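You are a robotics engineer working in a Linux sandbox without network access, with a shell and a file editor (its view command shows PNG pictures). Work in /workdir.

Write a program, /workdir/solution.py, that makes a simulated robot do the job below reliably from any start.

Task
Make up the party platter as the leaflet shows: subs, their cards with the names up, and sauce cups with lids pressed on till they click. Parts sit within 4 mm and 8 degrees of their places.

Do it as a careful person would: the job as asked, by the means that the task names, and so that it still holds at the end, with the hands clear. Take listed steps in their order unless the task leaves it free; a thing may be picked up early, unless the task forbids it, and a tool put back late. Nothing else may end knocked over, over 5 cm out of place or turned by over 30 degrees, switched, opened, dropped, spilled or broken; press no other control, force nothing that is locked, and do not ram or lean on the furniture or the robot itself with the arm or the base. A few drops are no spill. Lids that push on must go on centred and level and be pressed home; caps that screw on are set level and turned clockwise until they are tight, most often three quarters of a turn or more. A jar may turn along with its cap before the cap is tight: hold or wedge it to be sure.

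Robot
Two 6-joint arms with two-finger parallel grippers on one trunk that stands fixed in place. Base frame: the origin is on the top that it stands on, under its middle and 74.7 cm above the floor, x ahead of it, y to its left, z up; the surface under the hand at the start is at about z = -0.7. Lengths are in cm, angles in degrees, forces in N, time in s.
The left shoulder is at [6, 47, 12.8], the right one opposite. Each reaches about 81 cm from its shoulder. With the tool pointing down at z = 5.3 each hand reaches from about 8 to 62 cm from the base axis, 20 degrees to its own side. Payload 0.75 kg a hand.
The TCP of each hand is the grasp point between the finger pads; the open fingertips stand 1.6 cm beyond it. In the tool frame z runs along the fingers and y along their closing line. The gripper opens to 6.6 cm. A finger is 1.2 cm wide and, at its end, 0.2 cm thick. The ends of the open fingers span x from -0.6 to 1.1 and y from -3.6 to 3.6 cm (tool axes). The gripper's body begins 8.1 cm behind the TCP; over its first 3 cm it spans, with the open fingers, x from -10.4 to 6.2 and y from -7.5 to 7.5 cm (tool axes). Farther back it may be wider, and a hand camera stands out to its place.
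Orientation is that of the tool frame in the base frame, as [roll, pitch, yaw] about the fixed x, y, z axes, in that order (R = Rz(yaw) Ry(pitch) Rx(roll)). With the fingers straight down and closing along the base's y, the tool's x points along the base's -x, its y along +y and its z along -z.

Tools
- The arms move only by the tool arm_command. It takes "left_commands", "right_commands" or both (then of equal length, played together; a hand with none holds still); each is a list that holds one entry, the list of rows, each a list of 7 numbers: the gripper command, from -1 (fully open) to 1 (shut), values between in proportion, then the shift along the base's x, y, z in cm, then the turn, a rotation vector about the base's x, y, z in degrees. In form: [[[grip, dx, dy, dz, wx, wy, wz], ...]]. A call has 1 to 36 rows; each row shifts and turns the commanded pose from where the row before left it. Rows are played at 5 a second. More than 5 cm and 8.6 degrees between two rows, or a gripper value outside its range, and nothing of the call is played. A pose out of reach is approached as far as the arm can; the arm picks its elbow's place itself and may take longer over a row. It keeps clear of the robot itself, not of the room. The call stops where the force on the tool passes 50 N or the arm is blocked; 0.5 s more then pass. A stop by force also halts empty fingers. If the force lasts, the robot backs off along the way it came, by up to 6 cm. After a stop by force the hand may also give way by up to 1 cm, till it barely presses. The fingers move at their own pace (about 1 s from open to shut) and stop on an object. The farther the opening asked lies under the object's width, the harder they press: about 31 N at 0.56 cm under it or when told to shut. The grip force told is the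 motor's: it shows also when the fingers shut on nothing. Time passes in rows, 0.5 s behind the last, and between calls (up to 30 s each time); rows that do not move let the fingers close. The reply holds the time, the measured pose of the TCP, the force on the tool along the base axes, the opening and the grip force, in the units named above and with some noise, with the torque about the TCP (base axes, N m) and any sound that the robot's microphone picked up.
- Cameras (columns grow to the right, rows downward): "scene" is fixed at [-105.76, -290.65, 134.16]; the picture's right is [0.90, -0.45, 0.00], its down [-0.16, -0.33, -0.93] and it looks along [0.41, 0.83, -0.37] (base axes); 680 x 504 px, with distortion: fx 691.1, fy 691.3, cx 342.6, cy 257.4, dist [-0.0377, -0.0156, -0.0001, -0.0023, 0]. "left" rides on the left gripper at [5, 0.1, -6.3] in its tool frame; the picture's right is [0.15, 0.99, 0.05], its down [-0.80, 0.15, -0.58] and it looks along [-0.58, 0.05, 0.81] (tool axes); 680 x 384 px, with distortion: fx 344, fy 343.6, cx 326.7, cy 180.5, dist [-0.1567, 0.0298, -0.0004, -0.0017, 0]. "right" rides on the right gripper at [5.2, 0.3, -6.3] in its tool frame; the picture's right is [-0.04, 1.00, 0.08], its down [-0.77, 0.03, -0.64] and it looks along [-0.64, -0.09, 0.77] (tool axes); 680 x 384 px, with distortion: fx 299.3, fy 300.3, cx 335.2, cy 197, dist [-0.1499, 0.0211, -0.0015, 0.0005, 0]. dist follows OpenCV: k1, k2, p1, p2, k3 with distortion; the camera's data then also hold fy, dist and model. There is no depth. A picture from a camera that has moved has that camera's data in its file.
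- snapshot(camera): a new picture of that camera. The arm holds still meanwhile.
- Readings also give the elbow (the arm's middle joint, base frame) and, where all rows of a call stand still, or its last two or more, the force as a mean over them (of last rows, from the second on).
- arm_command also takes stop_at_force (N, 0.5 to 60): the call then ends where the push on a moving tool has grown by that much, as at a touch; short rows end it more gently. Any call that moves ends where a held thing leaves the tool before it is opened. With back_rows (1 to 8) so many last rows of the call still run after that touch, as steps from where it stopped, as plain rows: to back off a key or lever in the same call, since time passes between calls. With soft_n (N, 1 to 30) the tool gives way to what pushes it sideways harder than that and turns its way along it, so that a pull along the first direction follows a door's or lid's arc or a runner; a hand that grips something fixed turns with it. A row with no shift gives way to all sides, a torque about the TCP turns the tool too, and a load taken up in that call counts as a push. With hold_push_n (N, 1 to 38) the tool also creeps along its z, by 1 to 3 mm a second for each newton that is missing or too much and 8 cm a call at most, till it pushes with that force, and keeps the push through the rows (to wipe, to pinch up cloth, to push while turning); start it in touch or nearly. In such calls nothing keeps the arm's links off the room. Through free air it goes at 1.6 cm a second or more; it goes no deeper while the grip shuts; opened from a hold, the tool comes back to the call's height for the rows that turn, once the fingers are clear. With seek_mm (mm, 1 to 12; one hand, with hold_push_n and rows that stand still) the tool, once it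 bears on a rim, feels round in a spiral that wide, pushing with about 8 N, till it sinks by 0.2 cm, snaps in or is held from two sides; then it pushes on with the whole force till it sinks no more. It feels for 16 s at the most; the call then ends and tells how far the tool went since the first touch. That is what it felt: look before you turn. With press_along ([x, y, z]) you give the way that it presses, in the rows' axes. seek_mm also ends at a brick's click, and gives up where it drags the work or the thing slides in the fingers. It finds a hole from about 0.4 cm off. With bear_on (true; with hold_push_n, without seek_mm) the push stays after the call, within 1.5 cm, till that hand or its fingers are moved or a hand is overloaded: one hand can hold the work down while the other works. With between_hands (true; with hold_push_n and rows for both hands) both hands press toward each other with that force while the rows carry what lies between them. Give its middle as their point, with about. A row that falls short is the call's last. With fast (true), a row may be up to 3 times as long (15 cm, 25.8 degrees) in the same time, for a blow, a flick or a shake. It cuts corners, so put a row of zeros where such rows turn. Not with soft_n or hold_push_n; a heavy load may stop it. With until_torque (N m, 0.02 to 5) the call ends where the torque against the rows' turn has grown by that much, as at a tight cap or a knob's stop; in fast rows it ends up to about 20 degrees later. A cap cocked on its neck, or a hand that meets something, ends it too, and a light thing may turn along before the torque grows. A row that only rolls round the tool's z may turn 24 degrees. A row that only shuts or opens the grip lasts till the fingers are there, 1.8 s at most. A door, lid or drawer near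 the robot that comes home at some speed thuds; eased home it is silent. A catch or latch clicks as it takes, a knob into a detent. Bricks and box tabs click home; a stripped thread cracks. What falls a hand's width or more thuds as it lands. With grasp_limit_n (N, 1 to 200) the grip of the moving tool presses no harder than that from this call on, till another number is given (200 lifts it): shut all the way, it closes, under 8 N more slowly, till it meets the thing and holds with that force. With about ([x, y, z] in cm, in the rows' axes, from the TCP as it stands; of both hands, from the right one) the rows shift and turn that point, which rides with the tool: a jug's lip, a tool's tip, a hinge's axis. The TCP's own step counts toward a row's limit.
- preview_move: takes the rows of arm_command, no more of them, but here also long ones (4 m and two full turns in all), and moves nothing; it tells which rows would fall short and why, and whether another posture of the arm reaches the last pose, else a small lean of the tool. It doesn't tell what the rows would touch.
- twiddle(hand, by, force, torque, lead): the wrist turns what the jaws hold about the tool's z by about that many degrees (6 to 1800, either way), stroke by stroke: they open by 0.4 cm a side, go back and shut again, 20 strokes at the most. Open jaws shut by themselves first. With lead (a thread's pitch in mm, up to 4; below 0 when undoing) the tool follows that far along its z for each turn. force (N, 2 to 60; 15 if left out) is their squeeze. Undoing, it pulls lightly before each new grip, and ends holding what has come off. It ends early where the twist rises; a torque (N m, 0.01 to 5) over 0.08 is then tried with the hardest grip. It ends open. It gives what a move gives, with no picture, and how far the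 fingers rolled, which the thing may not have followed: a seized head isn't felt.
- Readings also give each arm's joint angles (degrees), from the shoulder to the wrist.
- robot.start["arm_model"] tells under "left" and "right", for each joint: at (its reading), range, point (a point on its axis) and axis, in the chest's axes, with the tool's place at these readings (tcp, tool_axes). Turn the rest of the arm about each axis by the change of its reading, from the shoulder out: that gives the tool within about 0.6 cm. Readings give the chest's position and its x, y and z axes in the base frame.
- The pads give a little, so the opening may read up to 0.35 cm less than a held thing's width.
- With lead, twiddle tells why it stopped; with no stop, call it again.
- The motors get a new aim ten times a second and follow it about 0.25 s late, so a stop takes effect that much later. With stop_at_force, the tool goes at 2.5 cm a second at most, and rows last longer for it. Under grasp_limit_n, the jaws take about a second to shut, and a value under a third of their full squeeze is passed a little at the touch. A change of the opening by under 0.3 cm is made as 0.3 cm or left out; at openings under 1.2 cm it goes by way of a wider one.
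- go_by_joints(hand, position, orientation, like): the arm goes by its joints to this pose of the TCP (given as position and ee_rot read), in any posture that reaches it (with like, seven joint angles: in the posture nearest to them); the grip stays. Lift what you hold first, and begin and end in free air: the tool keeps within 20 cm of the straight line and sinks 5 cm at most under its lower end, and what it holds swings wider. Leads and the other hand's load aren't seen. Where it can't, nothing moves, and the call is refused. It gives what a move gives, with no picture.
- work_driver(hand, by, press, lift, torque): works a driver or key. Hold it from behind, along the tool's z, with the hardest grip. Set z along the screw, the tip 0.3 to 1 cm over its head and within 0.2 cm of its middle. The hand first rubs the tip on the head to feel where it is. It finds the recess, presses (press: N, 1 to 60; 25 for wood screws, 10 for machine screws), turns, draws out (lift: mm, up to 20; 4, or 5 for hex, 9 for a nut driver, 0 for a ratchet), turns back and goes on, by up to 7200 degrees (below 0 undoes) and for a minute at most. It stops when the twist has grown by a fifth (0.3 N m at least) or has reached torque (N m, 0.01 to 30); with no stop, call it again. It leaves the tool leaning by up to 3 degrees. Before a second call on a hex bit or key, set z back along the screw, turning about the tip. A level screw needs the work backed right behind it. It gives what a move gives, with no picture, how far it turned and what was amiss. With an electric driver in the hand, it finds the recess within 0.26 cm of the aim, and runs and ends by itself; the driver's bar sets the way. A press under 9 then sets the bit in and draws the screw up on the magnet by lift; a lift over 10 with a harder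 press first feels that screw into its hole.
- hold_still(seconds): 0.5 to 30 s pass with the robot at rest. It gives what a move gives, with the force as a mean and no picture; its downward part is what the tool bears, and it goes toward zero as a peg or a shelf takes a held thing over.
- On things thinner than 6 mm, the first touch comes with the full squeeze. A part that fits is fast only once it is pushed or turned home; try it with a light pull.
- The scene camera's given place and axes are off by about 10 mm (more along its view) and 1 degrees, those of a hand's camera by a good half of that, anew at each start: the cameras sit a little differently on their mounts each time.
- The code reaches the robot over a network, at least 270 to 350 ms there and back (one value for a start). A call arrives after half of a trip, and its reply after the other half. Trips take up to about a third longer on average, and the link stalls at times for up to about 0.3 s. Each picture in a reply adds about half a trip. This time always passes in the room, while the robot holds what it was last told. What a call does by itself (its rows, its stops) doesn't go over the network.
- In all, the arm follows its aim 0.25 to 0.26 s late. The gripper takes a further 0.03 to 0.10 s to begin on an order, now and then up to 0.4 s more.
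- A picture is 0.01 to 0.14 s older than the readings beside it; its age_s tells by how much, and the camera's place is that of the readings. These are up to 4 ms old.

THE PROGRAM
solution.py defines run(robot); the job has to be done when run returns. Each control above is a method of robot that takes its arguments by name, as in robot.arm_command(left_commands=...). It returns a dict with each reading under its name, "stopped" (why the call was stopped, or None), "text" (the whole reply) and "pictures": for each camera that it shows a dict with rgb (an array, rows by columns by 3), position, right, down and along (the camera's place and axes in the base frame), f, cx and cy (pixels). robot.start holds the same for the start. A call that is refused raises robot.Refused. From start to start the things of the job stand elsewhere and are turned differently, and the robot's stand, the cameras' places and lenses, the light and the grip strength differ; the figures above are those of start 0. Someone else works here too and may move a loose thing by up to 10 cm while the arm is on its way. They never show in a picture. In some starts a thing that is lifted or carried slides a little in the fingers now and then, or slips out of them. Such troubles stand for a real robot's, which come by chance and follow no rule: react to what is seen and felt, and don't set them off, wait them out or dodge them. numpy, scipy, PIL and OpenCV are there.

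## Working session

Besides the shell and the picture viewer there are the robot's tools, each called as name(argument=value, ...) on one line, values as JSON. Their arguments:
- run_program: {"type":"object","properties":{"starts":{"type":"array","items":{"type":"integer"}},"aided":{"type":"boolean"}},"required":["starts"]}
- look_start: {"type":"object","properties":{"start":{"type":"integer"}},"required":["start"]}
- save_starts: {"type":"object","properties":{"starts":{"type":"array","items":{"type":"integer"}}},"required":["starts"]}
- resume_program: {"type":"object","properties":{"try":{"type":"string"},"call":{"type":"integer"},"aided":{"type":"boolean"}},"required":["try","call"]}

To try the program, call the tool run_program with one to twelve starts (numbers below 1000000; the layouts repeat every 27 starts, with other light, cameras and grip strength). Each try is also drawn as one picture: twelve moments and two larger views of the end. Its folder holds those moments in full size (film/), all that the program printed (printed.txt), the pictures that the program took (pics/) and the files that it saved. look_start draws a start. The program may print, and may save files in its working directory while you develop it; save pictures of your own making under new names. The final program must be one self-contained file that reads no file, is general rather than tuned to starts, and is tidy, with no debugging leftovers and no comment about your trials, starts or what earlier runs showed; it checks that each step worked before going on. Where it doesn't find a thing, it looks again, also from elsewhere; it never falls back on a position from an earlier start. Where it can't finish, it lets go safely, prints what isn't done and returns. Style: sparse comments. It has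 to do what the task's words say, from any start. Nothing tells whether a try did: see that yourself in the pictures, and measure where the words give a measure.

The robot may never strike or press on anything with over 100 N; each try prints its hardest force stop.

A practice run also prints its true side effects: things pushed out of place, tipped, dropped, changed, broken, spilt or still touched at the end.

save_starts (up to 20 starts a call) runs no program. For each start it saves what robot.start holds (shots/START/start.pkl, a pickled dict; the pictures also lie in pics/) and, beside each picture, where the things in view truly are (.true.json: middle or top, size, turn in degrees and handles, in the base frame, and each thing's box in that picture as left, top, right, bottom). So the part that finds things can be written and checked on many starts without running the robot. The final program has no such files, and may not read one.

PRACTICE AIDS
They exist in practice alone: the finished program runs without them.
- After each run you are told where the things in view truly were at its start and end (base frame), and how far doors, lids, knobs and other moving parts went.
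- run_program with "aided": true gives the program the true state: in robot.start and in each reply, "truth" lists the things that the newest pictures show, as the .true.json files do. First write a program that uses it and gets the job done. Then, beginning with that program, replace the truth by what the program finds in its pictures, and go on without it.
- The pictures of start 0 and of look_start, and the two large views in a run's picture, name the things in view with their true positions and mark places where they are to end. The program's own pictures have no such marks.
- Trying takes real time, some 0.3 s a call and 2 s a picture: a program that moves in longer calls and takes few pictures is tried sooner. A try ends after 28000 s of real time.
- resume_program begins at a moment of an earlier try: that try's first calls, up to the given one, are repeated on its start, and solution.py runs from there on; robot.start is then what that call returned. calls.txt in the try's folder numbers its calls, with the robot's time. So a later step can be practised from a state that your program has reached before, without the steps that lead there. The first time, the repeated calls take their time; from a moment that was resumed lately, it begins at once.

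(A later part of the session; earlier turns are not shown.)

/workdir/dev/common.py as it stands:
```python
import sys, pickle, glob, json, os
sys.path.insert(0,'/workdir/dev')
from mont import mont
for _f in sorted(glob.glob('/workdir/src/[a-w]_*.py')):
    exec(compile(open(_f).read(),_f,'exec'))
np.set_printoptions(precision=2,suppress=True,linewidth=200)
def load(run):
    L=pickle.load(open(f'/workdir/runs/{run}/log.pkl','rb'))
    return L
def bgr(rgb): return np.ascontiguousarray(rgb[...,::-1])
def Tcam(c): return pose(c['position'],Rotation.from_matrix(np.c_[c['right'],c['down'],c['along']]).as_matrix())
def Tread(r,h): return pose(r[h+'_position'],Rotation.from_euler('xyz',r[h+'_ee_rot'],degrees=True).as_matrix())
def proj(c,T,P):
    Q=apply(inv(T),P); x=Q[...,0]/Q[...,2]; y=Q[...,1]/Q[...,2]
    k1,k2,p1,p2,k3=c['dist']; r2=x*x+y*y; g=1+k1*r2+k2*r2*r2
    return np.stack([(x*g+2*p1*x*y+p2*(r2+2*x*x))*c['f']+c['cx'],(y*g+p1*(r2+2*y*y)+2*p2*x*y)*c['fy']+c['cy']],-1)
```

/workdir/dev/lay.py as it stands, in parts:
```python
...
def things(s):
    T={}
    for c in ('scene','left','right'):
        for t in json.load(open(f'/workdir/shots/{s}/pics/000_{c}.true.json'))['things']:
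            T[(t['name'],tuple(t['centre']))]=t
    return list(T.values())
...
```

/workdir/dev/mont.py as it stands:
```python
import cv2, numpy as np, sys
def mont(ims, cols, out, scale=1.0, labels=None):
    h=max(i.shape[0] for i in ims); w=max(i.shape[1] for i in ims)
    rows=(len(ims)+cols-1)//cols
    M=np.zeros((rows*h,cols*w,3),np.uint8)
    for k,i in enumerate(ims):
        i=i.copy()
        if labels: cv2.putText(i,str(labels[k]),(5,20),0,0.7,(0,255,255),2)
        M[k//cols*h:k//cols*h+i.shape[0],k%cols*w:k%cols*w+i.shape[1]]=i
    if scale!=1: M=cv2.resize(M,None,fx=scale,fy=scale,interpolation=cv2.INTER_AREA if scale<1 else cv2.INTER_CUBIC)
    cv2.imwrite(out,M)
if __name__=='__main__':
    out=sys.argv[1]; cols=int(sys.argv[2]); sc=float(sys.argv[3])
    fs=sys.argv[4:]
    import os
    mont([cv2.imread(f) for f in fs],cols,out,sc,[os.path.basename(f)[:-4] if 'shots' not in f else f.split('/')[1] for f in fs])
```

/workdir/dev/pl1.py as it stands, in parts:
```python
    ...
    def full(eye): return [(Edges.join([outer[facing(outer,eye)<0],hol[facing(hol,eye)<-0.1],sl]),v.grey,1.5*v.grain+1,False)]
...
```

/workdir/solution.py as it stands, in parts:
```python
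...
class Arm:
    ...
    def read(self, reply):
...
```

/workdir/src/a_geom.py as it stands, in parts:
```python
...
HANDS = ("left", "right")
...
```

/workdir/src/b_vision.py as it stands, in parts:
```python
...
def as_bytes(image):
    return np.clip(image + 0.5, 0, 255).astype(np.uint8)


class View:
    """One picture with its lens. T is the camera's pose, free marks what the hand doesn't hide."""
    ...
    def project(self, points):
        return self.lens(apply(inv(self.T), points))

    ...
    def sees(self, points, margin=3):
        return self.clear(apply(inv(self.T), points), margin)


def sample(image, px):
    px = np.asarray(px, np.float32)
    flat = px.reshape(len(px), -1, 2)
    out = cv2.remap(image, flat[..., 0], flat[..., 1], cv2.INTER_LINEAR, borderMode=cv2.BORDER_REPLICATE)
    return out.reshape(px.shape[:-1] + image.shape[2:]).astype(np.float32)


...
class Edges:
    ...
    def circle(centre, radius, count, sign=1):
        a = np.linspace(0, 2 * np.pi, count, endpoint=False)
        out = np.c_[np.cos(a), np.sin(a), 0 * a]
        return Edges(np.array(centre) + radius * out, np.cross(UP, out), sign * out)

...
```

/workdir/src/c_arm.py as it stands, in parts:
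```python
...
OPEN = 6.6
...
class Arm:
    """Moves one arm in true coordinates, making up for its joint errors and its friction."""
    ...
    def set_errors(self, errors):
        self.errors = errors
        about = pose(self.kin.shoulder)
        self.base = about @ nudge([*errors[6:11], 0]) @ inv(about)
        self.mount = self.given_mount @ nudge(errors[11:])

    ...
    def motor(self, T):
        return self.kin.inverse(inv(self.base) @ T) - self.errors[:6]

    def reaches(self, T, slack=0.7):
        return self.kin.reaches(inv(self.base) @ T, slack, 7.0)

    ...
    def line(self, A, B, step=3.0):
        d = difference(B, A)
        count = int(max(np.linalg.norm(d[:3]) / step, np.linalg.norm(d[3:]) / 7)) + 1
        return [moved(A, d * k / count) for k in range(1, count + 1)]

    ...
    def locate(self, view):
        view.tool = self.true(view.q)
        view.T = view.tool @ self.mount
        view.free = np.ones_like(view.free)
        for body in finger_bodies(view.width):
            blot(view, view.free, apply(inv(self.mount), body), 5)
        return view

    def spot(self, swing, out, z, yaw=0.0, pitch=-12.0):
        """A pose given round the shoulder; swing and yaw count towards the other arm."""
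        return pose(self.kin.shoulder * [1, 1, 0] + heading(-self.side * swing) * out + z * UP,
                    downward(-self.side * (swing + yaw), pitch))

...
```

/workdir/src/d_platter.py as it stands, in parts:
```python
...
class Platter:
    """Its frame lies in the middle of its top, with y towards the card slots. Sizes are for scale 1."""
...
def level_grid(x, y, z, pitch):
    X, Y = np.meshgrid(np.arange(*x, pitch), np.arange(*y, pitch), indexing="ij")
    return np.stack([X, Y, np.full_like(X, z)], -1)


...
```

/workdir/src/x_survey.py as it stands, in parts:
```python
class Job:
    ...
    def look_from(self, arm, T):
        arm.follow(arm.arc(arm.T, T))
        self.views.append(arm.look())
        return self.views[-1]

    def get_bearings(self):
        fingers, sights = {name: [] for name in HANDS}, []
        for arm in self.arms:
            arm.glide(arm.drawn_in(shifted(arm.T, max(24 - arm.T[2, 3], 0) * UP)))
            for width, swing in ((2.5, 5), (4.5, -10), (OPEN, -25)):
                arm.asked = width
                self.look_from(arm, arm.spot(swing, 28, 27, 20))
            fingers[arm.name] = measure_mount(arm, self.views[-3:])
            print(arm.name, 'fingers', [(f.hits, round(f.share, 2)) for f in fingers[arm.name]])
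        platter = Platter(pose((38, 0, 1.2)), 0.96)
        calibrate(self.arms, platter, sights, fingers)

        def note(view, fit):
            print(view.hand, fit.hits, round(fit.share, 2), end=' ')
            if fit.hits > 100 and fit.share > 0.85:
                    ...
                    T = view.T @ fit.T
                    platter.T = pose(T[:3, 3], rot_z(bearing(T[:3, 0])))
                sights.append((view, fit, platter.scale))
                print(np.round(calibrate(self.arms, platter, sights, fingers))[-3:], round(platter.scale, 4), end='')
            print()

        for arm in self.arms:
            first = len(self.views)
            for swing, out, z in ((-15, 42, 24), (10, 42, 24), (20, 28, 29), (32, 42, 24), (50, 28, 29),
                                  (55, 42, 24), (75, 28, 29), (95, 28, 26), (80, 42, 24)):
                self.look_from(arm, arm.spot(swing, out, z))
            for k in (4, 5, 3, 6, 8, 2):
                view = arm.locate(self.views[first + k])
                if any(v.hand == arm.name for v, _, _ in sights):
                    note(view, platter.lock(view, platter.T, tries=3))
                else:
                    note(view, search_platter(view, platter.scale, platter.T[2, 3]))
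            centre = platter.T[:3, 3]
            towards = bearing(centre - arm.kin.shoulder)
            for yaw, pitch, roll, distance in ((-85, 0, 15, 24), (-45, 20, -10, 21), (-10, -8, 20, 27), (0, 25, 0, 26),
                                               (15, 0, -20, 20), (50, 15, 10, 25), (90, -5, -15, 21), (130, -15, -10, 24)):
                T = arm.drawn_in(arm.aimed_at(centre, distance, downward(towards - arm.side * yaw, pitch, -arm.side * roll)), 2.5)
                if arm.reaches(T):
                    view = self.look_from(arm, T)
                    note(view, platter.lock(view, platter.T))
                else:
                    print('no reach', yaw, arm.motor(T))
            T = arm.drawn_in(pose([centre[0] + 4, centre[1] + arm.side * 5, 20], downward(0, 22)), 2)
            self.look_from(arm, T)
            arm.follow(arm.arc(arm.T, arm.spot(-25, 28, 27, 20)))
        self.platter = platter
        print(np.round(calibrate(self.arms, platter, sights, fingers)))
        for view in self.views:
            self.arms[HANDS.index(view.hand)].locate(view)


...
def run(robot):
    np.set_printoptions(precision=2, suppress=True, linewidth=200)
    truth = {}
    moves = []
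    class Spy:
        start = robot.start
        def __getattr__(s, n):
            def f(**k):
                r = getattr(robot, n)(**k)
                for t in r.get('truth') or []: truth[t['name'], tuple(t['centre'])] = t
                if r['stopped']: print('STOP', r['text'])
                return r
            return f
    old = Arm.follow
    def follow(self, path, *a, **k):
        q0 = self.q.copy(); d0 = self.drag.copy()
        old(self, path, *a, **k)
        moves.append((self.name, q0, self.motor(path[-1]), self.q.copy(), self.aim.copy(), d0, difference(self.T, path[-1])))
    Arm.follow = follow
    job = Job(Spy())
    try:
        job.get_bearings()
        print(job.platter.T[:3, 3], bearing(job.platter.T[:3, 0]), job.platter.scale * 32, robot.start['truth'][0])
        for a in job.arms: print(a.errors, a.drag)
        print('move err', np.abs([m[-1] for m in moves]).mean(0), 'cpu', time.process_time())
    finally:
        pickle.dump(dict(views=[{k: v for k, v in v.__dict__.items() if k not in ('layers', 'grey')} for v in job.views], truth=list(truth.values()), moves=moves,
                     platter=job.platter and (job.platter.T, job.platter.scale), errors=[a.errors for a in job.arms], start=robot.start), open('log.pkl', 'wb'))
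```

View /tmp/m.png

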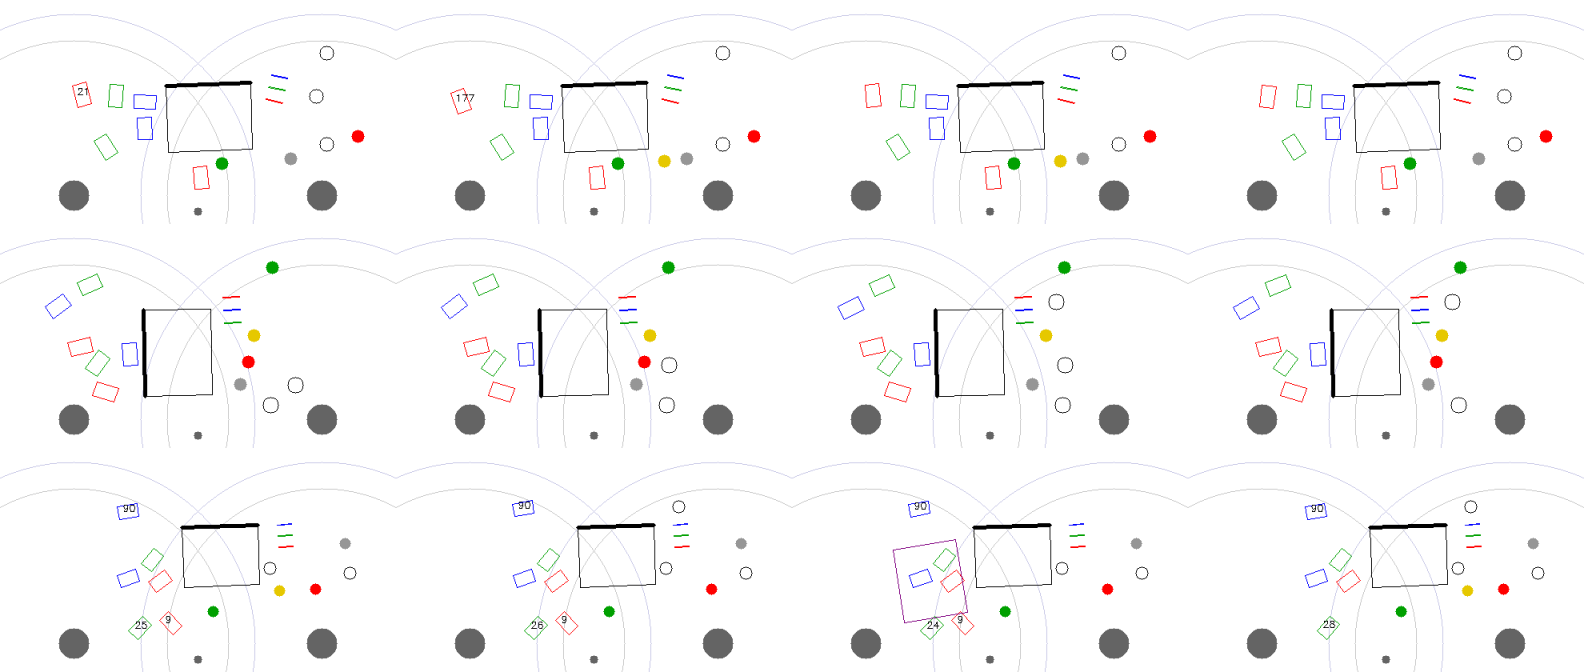

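```bash
cd /workdir && cat > dev/cover.py <<'E'
import sys; sys.path.insert(0,'/workdir/dev')
from common import *
class R: pass
fs=[]
for s in range(100):
    st=pickle.load(open(f'/workdir/shots/{s}/start.pkl','rb'))
    r=R(); r.start=st
    for h in HANDS:
        if h in st['pictures']:
            a=Arm(r,h); fs.append((st['pictures'][h]['f'],*a.mount[:3,3],*a.mount[:3,2],s,*a.T[:3,3]*[1,a.side,1]))
fs=np.array(fs); print(len(fs),fs.min(0),fs.max(0),fs.mean(0),fs.std(0),sep='\n')
SP=eval(sys.argv[1])
ims=[]
for s in (0,1,2,3):
    st=pickle.load(open(f'/workdir/shots/{s}/start.pkl','rb')); r=R(); r.start=st
    grid=level_grid((-8,80),(-80,80),1,0.5); cnt=0
    for h in HANDS:
        a=Arm(r,h); v=View(st['pictures'][h]); v.width=OPEN
        for sp in SP:
            T=a.spot(*sp)
            if not a.reaches(T): print('no',sp)
            v.q=a.motor(T); a.locate(v)
            cnt=cnt+ndimage.binary_erosion(v.sees(grid)&(np.linalg.norm(grid-v.T[:3,3],axis=-1)<55),iterations=5)
    im=cv2.applyColorMap((np.minimum(cnt,5)*50).astype(np.uint8)[::-1,::-1],cv2.COLORMAP_JET)
    im=cv2.resize(im,None,fx=2,fy=2,interpolation=0)
    P=lambda x,y:(int((80-y)*4),int((80-x)*4))
    from lay import things
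    for k in range(100):
        for t in things(k): cv2.circle(im,P(*t['centre'][:2]),2,(255,255,255),-1)
    for y in (47,-47): cv2.circle(im,P(6,y),20,(0,0,0),2)
    ims.append(im)
mont(ims,2,'/tmp/m.png')
E
python3 dev/cover.py "((0,24,27,-65),(0,38,24,-50),(0,42,24,0),(10,28,29,0),(22,42,24,0),(40,26,29,0),(45,42,24,0),(70,24,29,0),(70,42,24,0),(95,26,27,0))"
```

```text
200
[223.5    4.33  -1.09  -6.87  -0.64  -0.1    0.76   0.    26.25  -1.28  19.31]
[346.1    5.64   1.04  -5.95  -0.5    0.1    0.86  99.    44.06  72.54  32.76]
[273.29   5.03  -0.07  -6.53  -0.57   0.     0.82  49.5   33.77  20.44  22.99]
[26.38  0.33  0.53  0.18  0.04  0.05  0.03 28.87  3.69 15.67  3.52]
```

View /tmp/m.png

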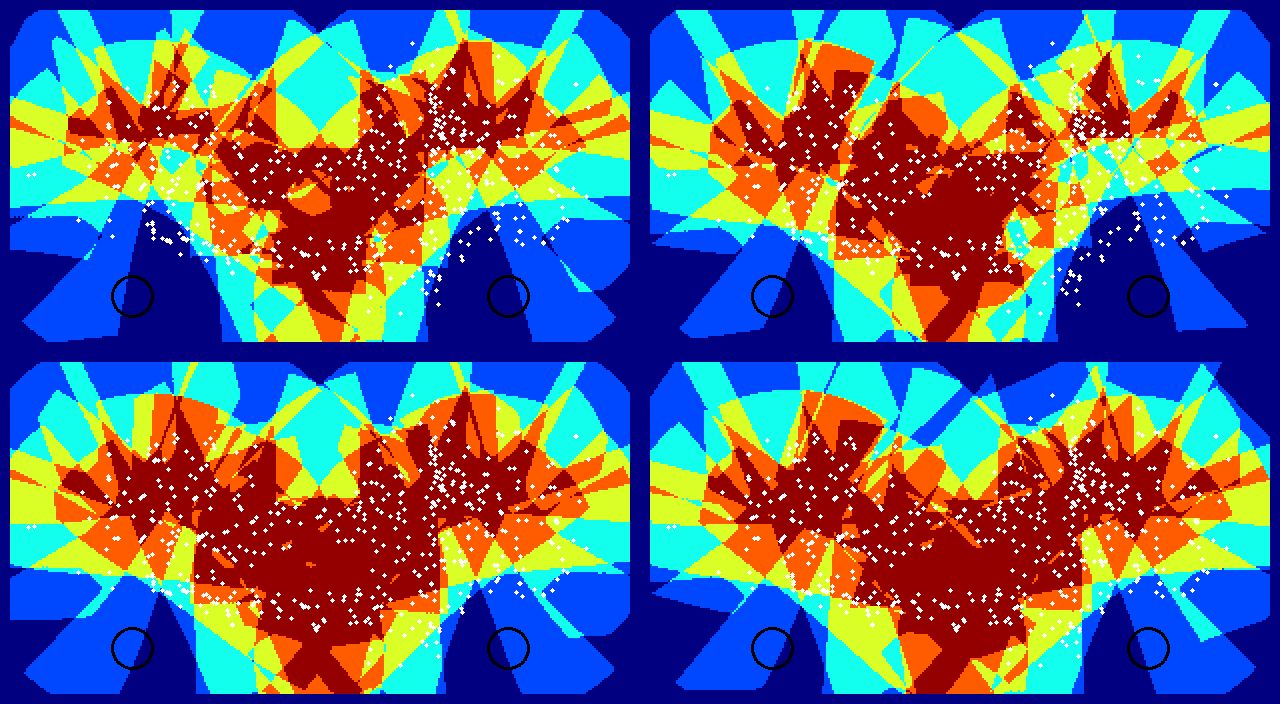

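```bash
cd /workdir && python3 dev/cover.py "((-15,18,21,-30,-25),(0,27,24,-65,-15),(0,40,22,-50,-15),(0,42,22,0,-12),(0,28,23,0,-22),(10,15,21,0,-28),(24,28,23,0,-22),(24,42,22,0,-12),(48,42,22,0,-12),(48,28,23,0,-22),(42,15,21,0,-28),(72,15,21,0,-28),(72,28,23,0,-22),(72,40,22,0,-12),(95,20,22,0,-25))" | tail -n +6
```

```text
(no output)
```

View /tmp/m.png

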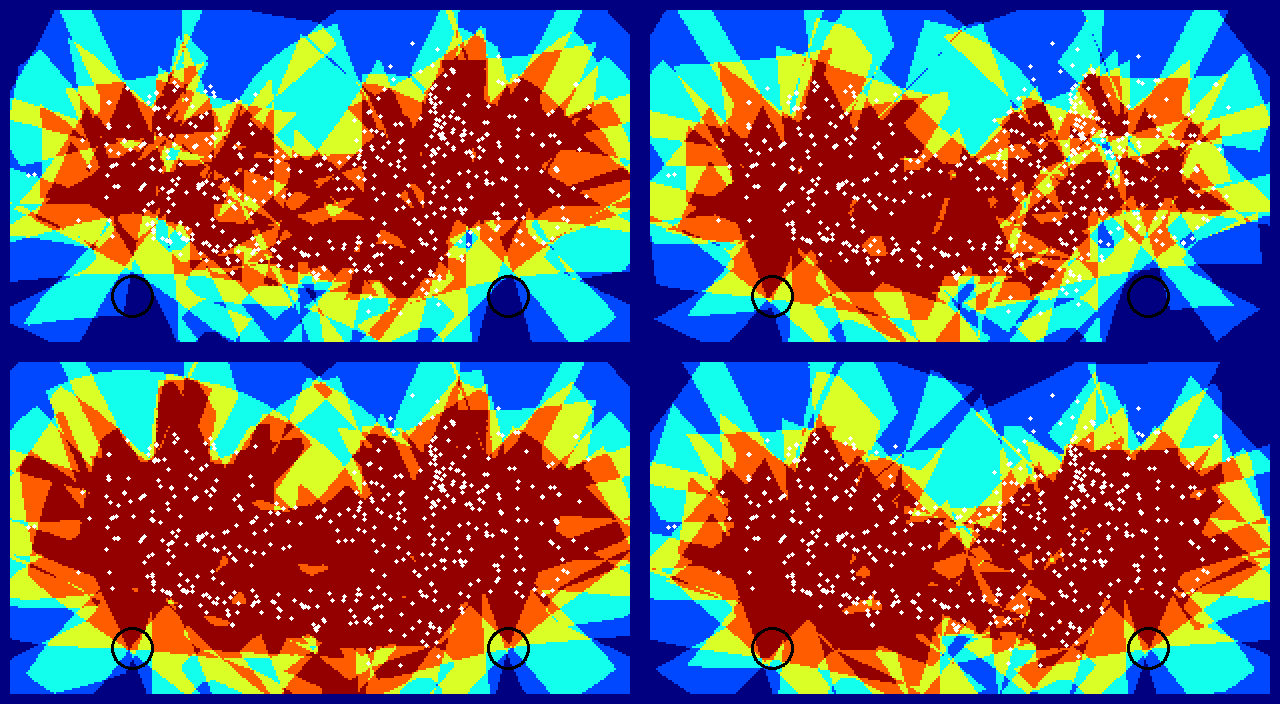

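```bash
cd /workdir && python3 - <<'E'
s=open('src/x_survey.py').read()
s=s.replace('''            for width, swing in ((2.5, 5), (4.5, -10), (OPEN, -25)):
                arm.asked = width
                self.look_from(arm, arm.spot(swing, 28, 27, 20))''','''            for width, out in ((2.5, 30), (4.5, 26), (OPEN, 22)):
                arm.asked = width
                self.look_from(arm, arm.spot(5, out, 22, 0, -20))''')
s=s.replace('''            for swing, out, z in ((-15, 42, 24), (10, 42, 24), (20, 28, 29), (32, 42, 24), (50, 28, 29),
                                  (55, 42, 24), (75, 28, 29), (95, 28, 26), (80, 42, 24)):
                self.look_from(arm, arm.spot(swing, out, z))
            for k in (4, 5, 3, 6, 8, 2):''','''            for spot in ((-5, 18, 21, -35, -25), (0, 27, 24, -65, -15), (0, 42, 22, -50, -12), (0, 44, 22, 0, -8),
                         (22, 44, 22, 0, -8), (24, 28, 23, 0, -22), (12, 15, 21, 0, -28), (42, 15, 21, 0, -28),
                         (72, 15, 21, 0, -28), (95, 22, 22, 0, -22), (72, 28, 23, 0, -22), (48, 28, 23, 0, -22),
                         (45, 42, 22, 0, -12), (70, 40, 22, 0, -12)):
                self.look_from(arm, arm.spot(*spot))
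            for k in (12, 11, 13, 4, 10, 5):''')
s=s.replace('''                if arm.reaches(T):
                    view''','''                T[0, 3] = min(T[0, 3], 42); T[2, 3] = max(T[2, 3], 14)
                if arm.reaches(T):
                    view''')
s=s.replace("arm.spot(-25, 28, 27, 20)","arm.spot(5, 22, 22, 0, -20)")
a=s.index('    old = Arm.follow'); b=s.index('    job = Job(')
s=s[:a]+s[b:]
s=s.replace("print(a.errors, a.drag)","print(a.errors)").replace("        print('move err', np.abs([m[-1] for m in moves]).mean(0), 'cpu', time.process_time())\n","")
s=s.replace("    truth = {}\n","    truth = {}\n    import sys; sys.stdout = open('out.txt', 'w', 1)\n")
s=s.replace("if k not in ('layers', 'grey')","if k not in ('layers', 'grey', 'free')")
open('src/x_survey.py','w').write(s)
E
cat src/[a-d]_*.py src/x_survey.py > solution.py; df -h . | tail -1
```

```text
/dev/vda        252G  2.7G   79G   4% /
```

run_program(starts=[27,1,2,3,4,5,6,7,8], aided=true)

```text
start 27: the program ran to its end; ended at 155 s after 108 calls; force stops 0; side effects: none; picture: runs/013_start27/film.png
truly, at the start (base frame, cm): party platter middle [35.4, -4.3, 0.1], turned -88.0 degrees; ham sub middle [12.6, -1.2, 1.8], turned 5.0 degrees; ham sub middle [41.7, 50.4, 1.8], turned -160.0 degrees; ham card middle [41.7, -28.9, 3.6], turned -102.0 degrees; turkey sub middle [31.3, 20.2, 3.0], turned 2.0 degrees; turkey sub middle [41.3, 20.1, 3.0], turned 88.0 degrees; turkey card middle [51.0, -30.9, 3.6], turned -102.0 degrees; veggie sub middle [43.7, 31.0, 3.0], turned 176.0 degrees; veggie sub middle [24.3, 34.8, 3.0], turned 32.0 degrees; veggie card middle [46.3, -29.9, 3.6], turned -102.0 degrees; marinara sauce cup middle [28.2, -60.7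, 1.0], turned -17.0 degrees; garlic sauce cup middle [19.7, -35.0, 1.0], turned -59.0 degrees; pesto sauce cup middle [17.9, -9.0, 1.0], turned -93.0 degrees; honey mustard sauce cup middle [18.8, -26.7, 1.0], turned -168.0 degrees; sauce lid middle [25.4, -48.9, -0.2], turned -170.0 degrees; sauce lid middle [59.9, -48.9, -0.2], turned 13.0 degrees
truly, at the end (base frame, cm): party platter middle [35.4, -4.3, 0.1], turned -88.0 degrees; ham sub middle [12.6, -1.2, 1.8], turned 5.0 degrees; ham sub middle [41.7, 50.4, 1.8], turned -160.0 degrees; ham card middle [41.7, -28.9, 3.6], turned -102.0 degrees; turkey sub middle [31.3, 20.2, 3.0], turned 2.0 degrees; turkey sub middle [41.3, 20.1, 3.0], turned 88.0 degrees; turkey card middle [51.0, -30.9, 3.6], turned -102.0 degrees; veggie sub middle [43.7, 31.0, 3.0], turned 176.0 degrees; veggie sub middle [24.3, 34.8, 3.0], turned 32.0 degrees; veggie card middle [46.3, -29.9, 3.6], turned -102.0 degrees; marinara sauce cup middle [28.2, -60.7, 1.0], turned -17.0 degrees; garlic sauce cup middle [19.7, -35.0, 1.0], turned -59.0 degrees; pesto sauce cup middle [17.9, -9.0, 1.0], turned -93.0 degrees; honey mustard sauce cup middle [18.8, -26.7, 1.0], turned -168.0 degrees; sauce lid middle [25.4, -48.9, -0.2], turned -170.0 degrees; sauce lid middle [59.9, -48.9, -0.2], turned 13.0 degrees

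start 1: the program ran to its end; ended at 153 s after 108 calls; force stops 0; side effects: none; picture: runs/013_start1/film.png
truly, at the start (base frame, cm): party platter middle [34.7, 16.3, 0.7], turned -79.0 degrees; ham sub middle [34.0, 43.8, 3.5], turned -124.0 degrees; ham sub middle [24.8, 60.5, 3.5], turned 48.0 degrees; ham card middle [49.8, -8.6, 4.2], turned -83.0 degrees; turkey sub middle [24.0, 43.2, 3.5], turned 97.0 degrees; turkey sub middle [44.7, 48.8, 3.5], turned -38.0 degrees; turkey card middle [45.0, -9.2, 4.2], turned -83.0 degrees; veggie sub middle [44.8, 59.4, 3.5], turned -169.0 degrees; veggie sub middle [15.0, 20.7, 2.3], turned -75.0 degrees; veggie card middle [40.3, -9.7, 4.2], turned 97.0 degrees; marinara sauce cup middle [30.2, -14.1, 1.6], turned 14.0 degrees; garlic sauce cup middle [39.4, -28.4, 1.6], turned -46.0 degrees; honey mustard sauce cup middle [18.6, -13.2, 1.6], turned 174.0 degrees; sauce lid middle [16.2, 2.8, 0.3], turned -47.0 degrees; sauce lid middle [29.4, -27.5, 0.3], turned 7.0 degrees; sauce lid middle [54.4, -30.1, 0.3], turned 43.0 degrees
truly, at the end (base frame, cm): party platter middle [34.7, 16.3, 0.7], turned -79.0 degrees; ham sub middle [34.0, 43.8, 3.5], turned -124.0 degrees; ham sub middle [24.8, 60.5, 3.5], turned 48.0 degrees; ham card middle [49.8, -8.6, 4.2], turned -83.0 degrees; turkey sub middle [24.0, 43.2, 3.5], turned 97.0 degrees; turkey sub middle [44.7, 48.8, 3.5], turned -38.0 degrees; turkey card middle [45.0, -9.2, 4.2], turned -83.0 degrees; veggie sub middle [44.8, 59.4, 3.5], turned -169.0 degrees; veggie sub middle [15.0, 20.7, 2.3], turned -75.0 degrees; veggie card middle [40.3, -9.7, 4.2], turned 97.0 degrees; marinara sauce cup middle [30.2, -14.1,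 1.6], turned 14.0 degrees; garlic sauce cup middle [39.4, -28.4, 1.6], turned -46.0 degrees; pesto sauce cup middle [15.4, -30.4, 1.6], turned 154.0 degrees; honey mustard sauce cup middle [18.6, -13.2, 1.6], turned 174.0 degrees; sauce lid middle [16.2, 2.8, 0.3], turned -47.0 degrees; sauce lid middle [29.4, -27.5, 0.3], turned 7.0 degrees

start 2: the program ran to its end; ended at 155 s after 108 calls; force stops 0; side effects: none; picture: runs/013_start2/film.png
truly, at the start (base frame, cm): party platter middle [35.2, -11.0, 0.2], turned -92.0 degrees; ham sub middle [37.9, 42.0, 1.9], turned 142.0 degrees; ham sub middle [41.0, 27.5, 3.0], turned -11.0 degrees; ham card middle [37.2, -37.0, 3.7], turned 85.0 degrees; turkey sub middle [37.6, 16.7, 3.0], turned -108.0 degrees; turkey sub middle [18.6, 27.7, 2.6], turned -8.0 degrees; turkey card middle [46.6, -37.9, 3.7], turned -95.0 degrees; veggie sub middle [54.9, 21.0, 1.9], turned 4.0 degrees; veggie sub middle [15.3, 9.8, 1.9], turned -148.0 degrees; veggie card middle [41.9, -37.5, 3.7], turned 85.0 degrees; marinara sauce cup middle [12.2, -27.5, 1.1], turned 173.0 degrees; garlic sauce cup middle [26.6, -43.7, 1.1], turned 71.0 degrees; pesto sauce cup middle [12.2, -7.5, 1.1], turned 149.0 degrees; honey mustard sauce cup middle [19.0, -50.5, 1.1], turned 94.0 degrees; sauce lid middle [25.0, -61.9, -0.2], turned -91.0 degrees; sauce lid middle [27.7, -33.6, -0.2], turned 26.0 degrees
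truly, at the end (base frame, cm): party platter middle [35.2, -11.0, 0.2], turned -92.0 degrees; ham sub middle [37.9, 42.0, 1.9], turned 142.0 degrees; ham sub middle [41.0, 27.5, 3.0], turned -11.0 degrees; ham card middle [37.2, -37.0, 3.7], turned 85.0 degrees; turkey sub middle [37.6, 16.7, 3.0], turned -108.0 degrees; turkey sub middle [18.6, 27.7, 2.6], turned -8.0 degrees; turkey card middle [46.6, -37.9, 3.7], turned -95.0 degrees; veggie sub middle [54.9, 21.0, 1.9], turned 4.0 degrees; veggie sub middle [15.3, 9.8, 1.9], turned -148.0 degrees; veggie card middle [41.9, -37.5, 3.7], turned 85.0 degrees; marinara sauce cup middle [12.2, -27.5, 1.1], turned 173.0 degrees; garlic sauce cup middle [26.6, -43.7, 1.1], turned 71.0 degrees; pesto sauce cup middle [12.2, -7.5, 1.1], turned 149.0 degrees; honey mustard sauce cup middle [19.0, -50.5, 1.1], turned 94.0 degrees; sauce lid middle [25.0, -61.9, -0.2], turned -91.0 degrees; sauce lid middle [27.7, -33.6, -0.2], turned 26.0 degrees

start 3: the program ran to its end; ended at 159 s after 108 calls; force stops 0; side effects: none; picture: runs/013_start3/film.png
truly, at the start (base frame, cm): party platter middle [31.3, 7.6, 0.7], turned 1.0 degrees; ham sub middle [16.4, 35.0, 2.4], turned -107.0 degrees; ham sub middle [33.4, 44.5, 3.6], turned -76.0 degrees; ham card middle [52.2, -12.7, 4.3], turned -88.0 degrees; turkey sub middle [30.5, 25.7, 3.6], turned 4.0 degrees; turkey sub middle [48.9, 53.0, 2.4], turned 127.0 degrees; turkey card middle [47.4, -12.9, 4.3], turned -88.0 degrees; veggie sub middle [56.9, 40.9, 2.4], turned 113.0 degrees; veggie sub middle [27.2, 37.9, 3.6], turned 143.0 degrees; veggie card middle [42.6, -13.1, 4.3], turned 92.0 degrees; marinara sauce cup middle [27.7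, -19.1, 1.6], turned -55.0 degrees; garlic sauce cup middle [19.3, -16.1, 1.6], turned -175.0 degrees; pesto sauce cup middle [63.6, -28.1, 1.6], turned -5.0 degrees; honey mustard sauce cup middle [37.7, -21.1, 1.6], turned -101.0 degrees; sauce lid middle [18.9, -37.1, 0.3], turned -147.0 degrees; sauce lid middle [11.3, -27.7, 0.3], turned -171.0 degrees
truly, at the end (base frame, cm): party platter middle [31.3, 7.6, 0.7], turned 1.0 degrees; ham sub middle [16.4, 35.0, 2.4], turned -107.0 degrees; ham sub middle [33.4, 44.5, 3.6], turned -76.0 degrees; ham card middle [52.2, -12.7, 4.3], turned -88.0 degrees; turkey sub middle [30.5, 25.7, 3.6], turned 4.0 degrees; turkey sub middle [48.9, 53.0, 2.4], turned 127.0 degrees; turkey card middle [47.4, -12.9, 4.3], turned -88.0 degrees; veggie sub middle [56.9, 40.9, 2.4], turned 113.0 degrees; veggie sub middle [27.2, 37.9, 3.6], turned 143.0 degrees; veggie card middle [42.6, -13.1, 4.3], turned 92.0 degrees; marinara sauce cup middle [27.7, -19.1, 1.6], turned -55.0 degrees; garlic sauce cup middle [19.3, -16.1, 1.6], turned -175.0 degrees; pesto sauce cup middle [63.6, -28.1, 1.6], turned -5.0 degrees; honey mustard sauce cup middle [37.7, -21.1, 1.6], turned -101.0 degrees; sauce lid middle [18.9, -37.1, 0.3], turned -147.0 degrees; sauce lid middle [11.3, -27.7, 0.3], turned -171.0 degrees

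start 4: the program ran to its end; ended at 162 s after 108 calls; force stops 0; side effects: none; picture: runs/013_start4/film.png
truly, at the start (base frame, cm): party platter middle [40.7, -1.1, 0.0], turned 92.0 degrees; ham sub middle [17.3, 23.9, 1.7], turned 143.0 degrees; ham sub middle [45.4, 26.5, 2.9], turned -179.0 degrees; ham card middle [42.8, -29.5, 3.5], turned 102.0 degrees; turkey sub middle [19.3, 37.4, 1.7], turned 65.0 degrees; turkey sub middle [55.2, 33.4, 1.7], turned 17.0 degrees; turkey card middle [52.1, -27.5, 3.5], turned 102.0 degrees; veggie sub middle [35.3, 35.3, 2.9], turned 53.0 degrees; veggie sub middle [35.2, 23.1, 2.9], turned 13.0 degrees; veggie card middle [47.5, -28.5, 3.5], turned 102.0 degrees; marinara sauce cup middle [12.1, -12.7, 0.9], turned -24.0 degrees; garlic sauce cup middle [62.4, -33.4, 0.9], turned 101.0 degrees; pesto sauce cup middle [27.7, -36.4, 0.9], turned 118.0 degrees; sauce lid middle [29.0, -50.0, -0.4], turned -92.0 degrees; sauce lid middle [50.8, -47.3, -0.4], turned 46.0 degrees; sauce lid middle [25.2, -23.7, -0.4], turned -110.0 degrees
truly, at the end (base frame, cm): party platter middle [40.7, -1.1, 0.0], turned 92.0 degrees; ham sub middle [17.3, 23.9, 1.7], turned 143.0 degrees; ham sub middle [45.4, 26.5, 2.9], turned -179.0 degrees; ham card middle [42.8, -29.5, 3.5], turned 102.0 degrees; turkey sub middle [19.3, 37.4, 1.7], turned 65.0 degrees; turkey sub middle [55.2, 33.4, 1.7], turned 17.0 degrees; turkey card middle [52.1, -27.5, 3.5], turned 102.0 degrees; veggie sub middle [35.3, 35.3, 2.9], turned 53.0 degrees; veggie sub middle [35.2, 23.1, 2.9], turned 13.0 degrees; veggie card middle [47.5, -28.5, 3.5], turned 102.0 degrees; marinara sauce cup middle [12.1, -12.7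, 0.9], turned -24.0 degrees; garlic sauce cup middle [62.4, -33.4, 0.9], turned 101.0 degrees; pesto sauce cup middle [27.7, -36.4, 0.9], turned 118.0 degrees; sauce lid middle [29.0, -50.0, -0.4], turned -92.0 degrees; sauce lid middle [50.8, -47.3, -0.4], turned 46.0 degrees; sauce lid middle [25.2, -23.7, -0.4], turned -110.0 degrees

start 5: the program ran to its end; ended at 163 s after 108 calls; force stops 0; side effects: none; picture: runs/013_start5/film.png
truly, at the start (base frame, cm): party platter middle [32.7, -4.6, 0.6], turned -96.0 degrees; ham sub middle [12.0, 1.6, 2.2], turned -90.0 degrees; ham sub middle [43.2, 31.4, 3.4], turned 68.0 degrees; ham card middle [45.8, -27.9, 4.0], turned 91.0 degrees; turkey sub middle [51.6, 28.5, 2.9], turned -11.0 degrees; turkey sub middle [40.7, 19.6, 3.4], turned 49.0 degrees; turkey card middle [41.1, -27.9, 4.0], turned 91.0 degrees; veggie sub middle [33.8, 30.5, 3.4], turned -125.0 degrees; veggie sub middle [23.4, 26.7, 3.4], turned 106.0 degrees; veggie card middle [36.4, -28.0, 4.0], turned 91.0 degrees; marinara sauce cup middle [33.3, -49.2, 1.5], turned 10.0 degrees; garlic sauce cup middle [7.4, -29.0, 1.5], turned -108.0 degrees; pesto sauce cup middle [2.2, -12.1, 1.5], turned -104.0 degrees; honey mustard sauce cup middle [25.8, -26.5, 1.5], turned -84.0 degrees; sauce lid middle [20.7, -53.5, 0.2], turned 96.0 degrees; sauce lid middle [22.9, -39.5, 0.2], turned 34.0 degrees
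truly, at the end (base frame, cm): party platter middle [32.7, -4.6, 0.6], turned -96.0 degrees; ham sub middle [12.0, 1.6, 2.2], turned -90.0 degrees; ham sub middle [43.2, 31.4, 3.4], turned 68.0 degrees; ham card middle [45.8, -27.9, 4.0], turned 91.0 degrees; turkey sub middle [51.6, 28.5, 2.9], turned -11.0 degrees; turkey sub middle [40.7, 19.6, 3.4], turned 49.0 degrees; turkey card middle [41.1, -27.9, 4.0], turned 91.0 degrees; veggie sub middle [33.8, 30.5, 3.4], turned -125.0 degrees; veggie sub middle [23.4, 26.7, 3.4], turned 106.0 degrees; veggie card middle [36.4, -28.0, 4.0], turned 91.0 degrees; marinara sauce cup middle [33.3, -49.2, 1.5], turned 10.0 degrees; garlic sauce cup middle [7.4, -29.0, 1.5], turned -108.0 degrees; pesto sauce cup middle [2.2, -12.1, 1.5], turned -104.0 degrees; honey mustard sauce cup middle [25.8, -26.5, 1.5], turned -84.0 degrees; sauce lid middle [20.7, -53.5, 0.2], turned 96.0 degrees; sauce lid middle [22.9, -39.5, 0.2], turned 34.0 degrees

start 6: the program ran to its end; ended at 161 s after 108 calls; force stops 0; side effects: none; picture: runs/013_start6/film.png
truly, at the start (base frame, cm): party platter middle [40.6, -7.0, 0.4], turned -68.0 degrees; ham sub middle [32.0, 33.4, 3.2], turned 29.0 degrees; ham sub middle [20.2, 31.9, 3.2], turned 152.0 degrees; ham card middle [42.0, -36.5, 3.6], turned -74.0 degrees; turkey sub middle [29.9, 16.4, 3.2], turned -169.0 degrees; turkey sub middle [50.6, 29.7, 2.9], turned 18.0 degrees; turkey card middle [50.3, -34.2, 3.6], turned 106.0 degrees; veggie sub middle [18.0, 6.5, 2.0], turned 126.0 degrees; veggie sub middle [19.8, 21.5, 2.4], turned -93.0 degrees; veggie card middle [46.1, -35.4, 3.6], turned -74.0 degrees; marinara sauce cup middle [24.1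, -24.5, 1.3], turned -132.0 degrees; garlic sauce cup middle [16.4, -32.0, 1.3], turned 178.0 degrees; pesto sauce cup middle [37.3, -59.3, 1.3], turned 79.0 degrees; honey mustard sauce cup middle [19.0, -6.0, 1.3], turned -114.0 degrees; sauce lid middle [30.8, -49.0, 0.1], turned 140.0 degrees; sauce lid middle [34.1, -41.8, 0.1], turned 175.0 degrees
truly, at the end (base frame, cm): party platter middle [40.6, -7.0, 0.4], turned -68.0 degrees; ham sub middle [32.0, 33.4, 3.2], turned 29.0 degrees; ham sub middle [20.2, 31.9, 3.2], turned 152.0 degrees; ham card middle [42.0, -36.5, 3.6], turned -74.0 degrees; turkey sub middle [29.9, 16.4, 3.2], turned -169.0 degrees; turkey sub middle [50.6, 29.7, 2.9], turned 18.0 degrees; turkey card middle [50.3, -34.2, 3.6], turned 106.0 degrees; veggie sub middle [18.0, 6.5, 2.0], turned 126.0 degrees; veggie sub middle [19.8, 21.5, 2.4], turned -93.0 degrees; veggie card middle [46.1, -35.4, 3.6], turned -74.0 degrees; marinara sauce cup middle [24.1, -24.5, 1.3], turned -132.0 degrees; garlic sauce cup middle [16.4, -32.0, 1.3], turned 178.0 degrees; pesto sauce cup middle [37.3, -59.3, 1.3], turned 79.0 degrees; honey mustard sauce cup middle [19.0, -6.0, 1.3], turned -114.0 degrees; sauce lid middle [30.8, -49.0, 0.1], turned 140.0 degrees; sauce lid middle [34.1, -41.8, 0.1], turned 175.0 degrees

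start 7: the program ran to its end; ended at 156 s after 108 calls; force stops 0; side effects: none; picture: runs/013_start7/film.png
truly, at the start (base frame, cm): party platter middle [40.7, -14.3, 0.7], turned -86.0 degrees; ham sub middle [21.4, 31.9, 3.4], turned 107.0 degrees; ham sub middle [32.0, 12.4, 3.4], turned 38.0 degrees; ham card middle [40.8, -38.0, 4.0], turned -110.0 degrees; turkey sub middle [20.4, 16.9, 3.4], turned -109.0 degrees; turkey sub middle [44.2, 27.4, 3.4], turned -95.0 degrees; turkey card middle [45.0, -39.5, 4.0], turned 70.0 degrees; veggie sub middle [56.5, 16.2, 2.2], turned 165.0 degrees; veggie sub middle [19.7, -2.3, 2.2], turned 111.0 degrees; veggie card middle [49.3, -41.1, 4.0], turned -110.0 degrees; pesto sauce cup middle [35.4, -45.5, 1.5], turned -10.0 degrees; honey mustard sauce cup middle [33.4, -37.0, 1.5], turned 64.0 degrees; sauce lid middle [25.4, -60.8, 0.3], turned 132.0 degrees; sauce lid middle [42.7, -64.8, 0.3], turned -156.0 degrees; sauce lid middle [22.2, -49.9, 0.3], turned -130.0 degrees; sauce lid middle [45.9, -49.3, 0.3], turned 71.0 degrees
truly, at the end (base frame, cm): party platter middle [40.7, -14.3, 0.7], turned -86.0 degrees; ham sub middle [21.4, 31.9, 3.4], turned 107.0 degrees; ham sub middle [32.0, 12.4, 3.4], turned 38.0 degrees; ham card middle [40.8, -38.0, 4.0], turned -110.0 degrees; turkey sub middle [20.4, 16.9, 3.4], turned -109.0 degrees; turkey sub middle [44.2, 27.4, 3.4], turned -95.0 degrees; turkey card middle [45.0, -39.5, 4.0], turned 70.0 degrees; veggie sub middle [56.5, 16.2, 2.2], turned 165.0 degrees; veggie sub middle [19.7, -2.3, 2.2], turned 111.0 degrees; veggie card middle [49.3, -41.1, 4.0], turned -110.0 degrees; marinara sauce cup middle [18.0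, -28.7, 1.5], turned -108.0 degrees; garlic sauce cup middle [16.3, -15.4, 1.5], turned -18.0 degrees; pesto sauce cup middle [35.4, -45.5, 1.5], turned -10.0 degrees; honey mustard sauce cup middle [33.4, -37.0, 1.5], turned 64.0 degrees; sauce lid middle [25.4, -60.8, 0.3], turned 132.0 degrees; sauce lid middle [42.7, -64.8, 0.3], turned -156.0 degrees

start 8: the program ran to its end; ended at 154 s after 108 calls; force stops 0; side effects: none; picture: runs/013_start8/film.png
truly, at the start (base frame, cm): party platter middle [37.7, 7.9, 0.8], turned -89.0 degrees; ham sub middle [33.0, 30.4, 3.5], turned 71.0 degrees; ham sub middle [16.7, 30.0, 3.0], turned 142.0 degrees; ham card middle [43.1, -15.9, 4.1], turned 114.0 degrees; turkey sub middle [24.0, 30.6, 3.5], turned 93.0 degrees; turkey sub middle [48.4, 47.8, 2.4], turned 143.0 degrees; turkey card middle [39.0, -17.7, 4.1], turned -66.0 degrees; veggie sub middle [43.5, 31.5, 3.5], turned -158.0 degrees; veggie sub middle [33.5, 50.5, 3.3], turned 114.0 degrees; veggie card middle [47.2, -14.1, 4.1], turned -66.0 degrees; marinara sauce cup middle [17.0, 4.7, 1.7], turned -73.0 degrees; garlic sauce cup middle [56.1, -37.0, 1.7], turned -51.0 degrees; pesto sauce cup middle [49.2, -31.2, 1.7], turned -19.0 degrees; honey mustard sauce cup middle [33.1, -28.6, 1.7], turned -180.0 degrees; sauce lid middle [19.4, -10.1, 0.4], turned -30.0 degrees; sauce lid middle [24.2, -24.8, 0.4], turned 113.0 degrees
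truly, at the end (base frame, cm): party platter middle [37.7, 7.9, 0.8], turned -89.0 degrees; ham sub middle [33.0, 30.4, 3.5], turned 71.0 degrees; ham sub middle [16.7, 30.0, 3.0], turned 142.0 degrees; ham card middle [43.1, -15.9, 4.1], turned 114.0 degrees; turkey sub middle [24.0, 30.6, 3.5], turned 93.0 degrees; turkey sub middle [48.4, 47.8, 2.4], turned 143.0 degrees; turkey card middle [39.0, -17.7, 4.1], turned -66.0 degrees; veggie sub middle [43.5, 31.5, 3.5], turned -158.0 degrees; veggie sub middle [33.5, 50.5, 3.3], turned 114.0 degrees; veggie card middle [47.2, -14.1, 4.1], turned -66.0 degrees; marinara sauce cup middle [17.0, 4.7, 1.7], turned -73.0 degrees; garlic sauce cup middle [56.1, -37.0, 1.7], turned -51.0 degrees; pesto sauce cup middle [49.2, -31.2, 1.7], turned -19.0 degrees; honey mustard sauce cup middle [33.1, -28.6, 1.7], turned -180.0 degrees; sauce lid middle [10.2, -29.8, 0.4], turned -61.0 degrees; sauce lid middle [19.4, -10.1, 0.4], turned -30.0 degrees
```

```bash
cd /workdir; for d in runs/010_*; do echo $d; grep -c . $d/out.txt; grep -E "STOP|no reach|fingers" $d/out.txt | cut -c1-100; tail -4 $d/out.txt | head -2 | cut -c1-170; done
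```

```text
runs/010_*grep: runs/010_*/out.txt: No such file or directory
grep: runs/010_*/out.txt: No such file or directory
tail: cannot open 'runs/010_*/out.txt' for reading: No such file or directory
```

```bash
cd /workdir && for d in runs/013_*; do echo $d $(grep -E "STOP|no reach" $d/out.txt | cut -c1-100) $(tail -3 $d/out.txt | head -1 | cut -c1-170); done
cat >> dev/common.py <<'E'
class _R: pass
def world(run):
    L=load(run); r=_R(); r.start=L['start']
    arms=[Arm(r,h) for h in HANDS]
    for a,e in zip(arms,L['errors']): a.set_errors(e)
    views=[]
    for d in L['views']:
        v=View.__new__(View); v.__dict__.update(d); v.layers={}; v.grey=as_bytes(v.rgb.astype(np.float32).mean(2)); v.free=np.ones(v.grey.shape,np.uint8)
        arms[HANDS.index(v.hand)].locate(v); views.append(v)
    return L,arms,views,Platter(*L['platter'])
def runs(p): return sorted((os.path.basename(d) for d in glob.glob(f'/workdir/runs/{p}_start*')),key=lambda s:int(s.split('start')[1]))
E
cat > dev/ortho.py <<'E'
from common import *
ims=[]
for run in runs(sys.argv[1]):
    L,arms,views,pl=world(run)
    z=pl.T[2,3]-pl.HEIGHT*pl.scale
    grid=level_grid((-15,85),(-90,90),z,0.3)
    best=np.full(grid.shape[:2],1e9); im=np.zeros(grid.shape,np.uint8)
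    for v in views:
        d=np.linalg.norm((grid-v.T[:3,3])[...,:2],axis=-1)/v.T[2,3]; ok=v.sees(grid)&(d<best)
        im[ok]=sample(v.rgb,v.project(grid))[ok]; best[ok]=d[ok]
    im=bgr(im[::-1,::-1])
    for y in (60,0,-60): cv2.line(im,(int((90-y)/.3),0),(int((90-y)/.3),20),(255,255,255))
    for x in (0,50,70): cv2.line(im,(0,int((85-x)/.3)),(20,int((85-x)/.3)),(255,255,255))
    ims.append(im)
mont(ims,3,'/tmp/m.png',1,[r.split('start')[1] for r in runs(sys.argv[1])])
E
python3 dev/ortho.py 013
```

```text
runs/013_start1 [34.31 16.14 1.43] -78.72216463052158 32.45439993729046 {'name': 'party platter', 'centre': [34.7, 16.3, 0.7], 'size': [32.5, 25.6, 1.8], 'yaw': -79.0, 'tilt': 0, 'foot_
runs/013_start2 [ 34.69 -11.05 0.96] -92.43463626585725 31.64523320342908 {'name': 'party platter', 'centre': [35.2, -11.0, 0.2], 'size': [31.6, 25.0, 1.8], 'yaw': -92.0, 'tilt': 0, 'f
runs/013_start27 [35.44 -4.01 0.93] -87.5851926013899 31.95468919810304 {'name': 'party platter', 'centre': [35.4, -4.3, 0.1], 'size': [32.0, 25.2, 1.8], 'yaw': -88.0, 'tilt': 0, 'foot_t
runs/013_start3 [30.81 7.75 1.55] 0.7906838225158961 32.44465433632862 {'name': 'party platter', 'centre': [31.3, 7.6, 0.7], 'size': [32.5, 25.6, 1.8], 'yaw': 1.0, 'tilt': 0, 'foot_top
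runs/013_start4 [41.81 -1.17 0.84] 92.24027532959937 32.24267742464265 {'name': 'party platter', 'centre': [40.7, -1.1, 0.0], 'size': [32.3, 25.5, 1.8], 'yaw': 92.0, 'tilt': 0, 'foot_to
runs/013_start5 [32.82 -4.28 1.33] -95.66939454351218 31.779728770153373 {'name': 'party platter', 'centre': [32.7, -4.6, 0.6], 'size': [31.8, 25.1, 1.8], 'yaw': -96.0, 'tilt': 0, 'foot
runs/013_start6 [40.82 -6.38 1.08] -67.19203221558958 29.209960956693422 {'name': 'party platter', 'centre': [40.6, -7.0, 0.4], 'size': [29.2, 23.1, 1.6], 'yaw': -68.0, 'tilt': 0, 'foot
runs/013_start7 [ 40.24 -14.48 1.34] -86.1188674172255 30.455019163437626 {'name': 'party platter', 'centre': [40.7, -14.3, 0.7], 'size': [30.5, 24.1, 1.7], 'yaw': -86.0, 'tilt': 0, 'f
runs/013_start8 [37.52 7.88 1.51] -88.87782170844869 30.18384771548537 {'name': 'party platter', 'centre': [37.7, 7.9, 0.8], 'size': [30.2, 23.8, 1.7], 'yaw': -89.0, 'tilt': 0, 'foot_t
```

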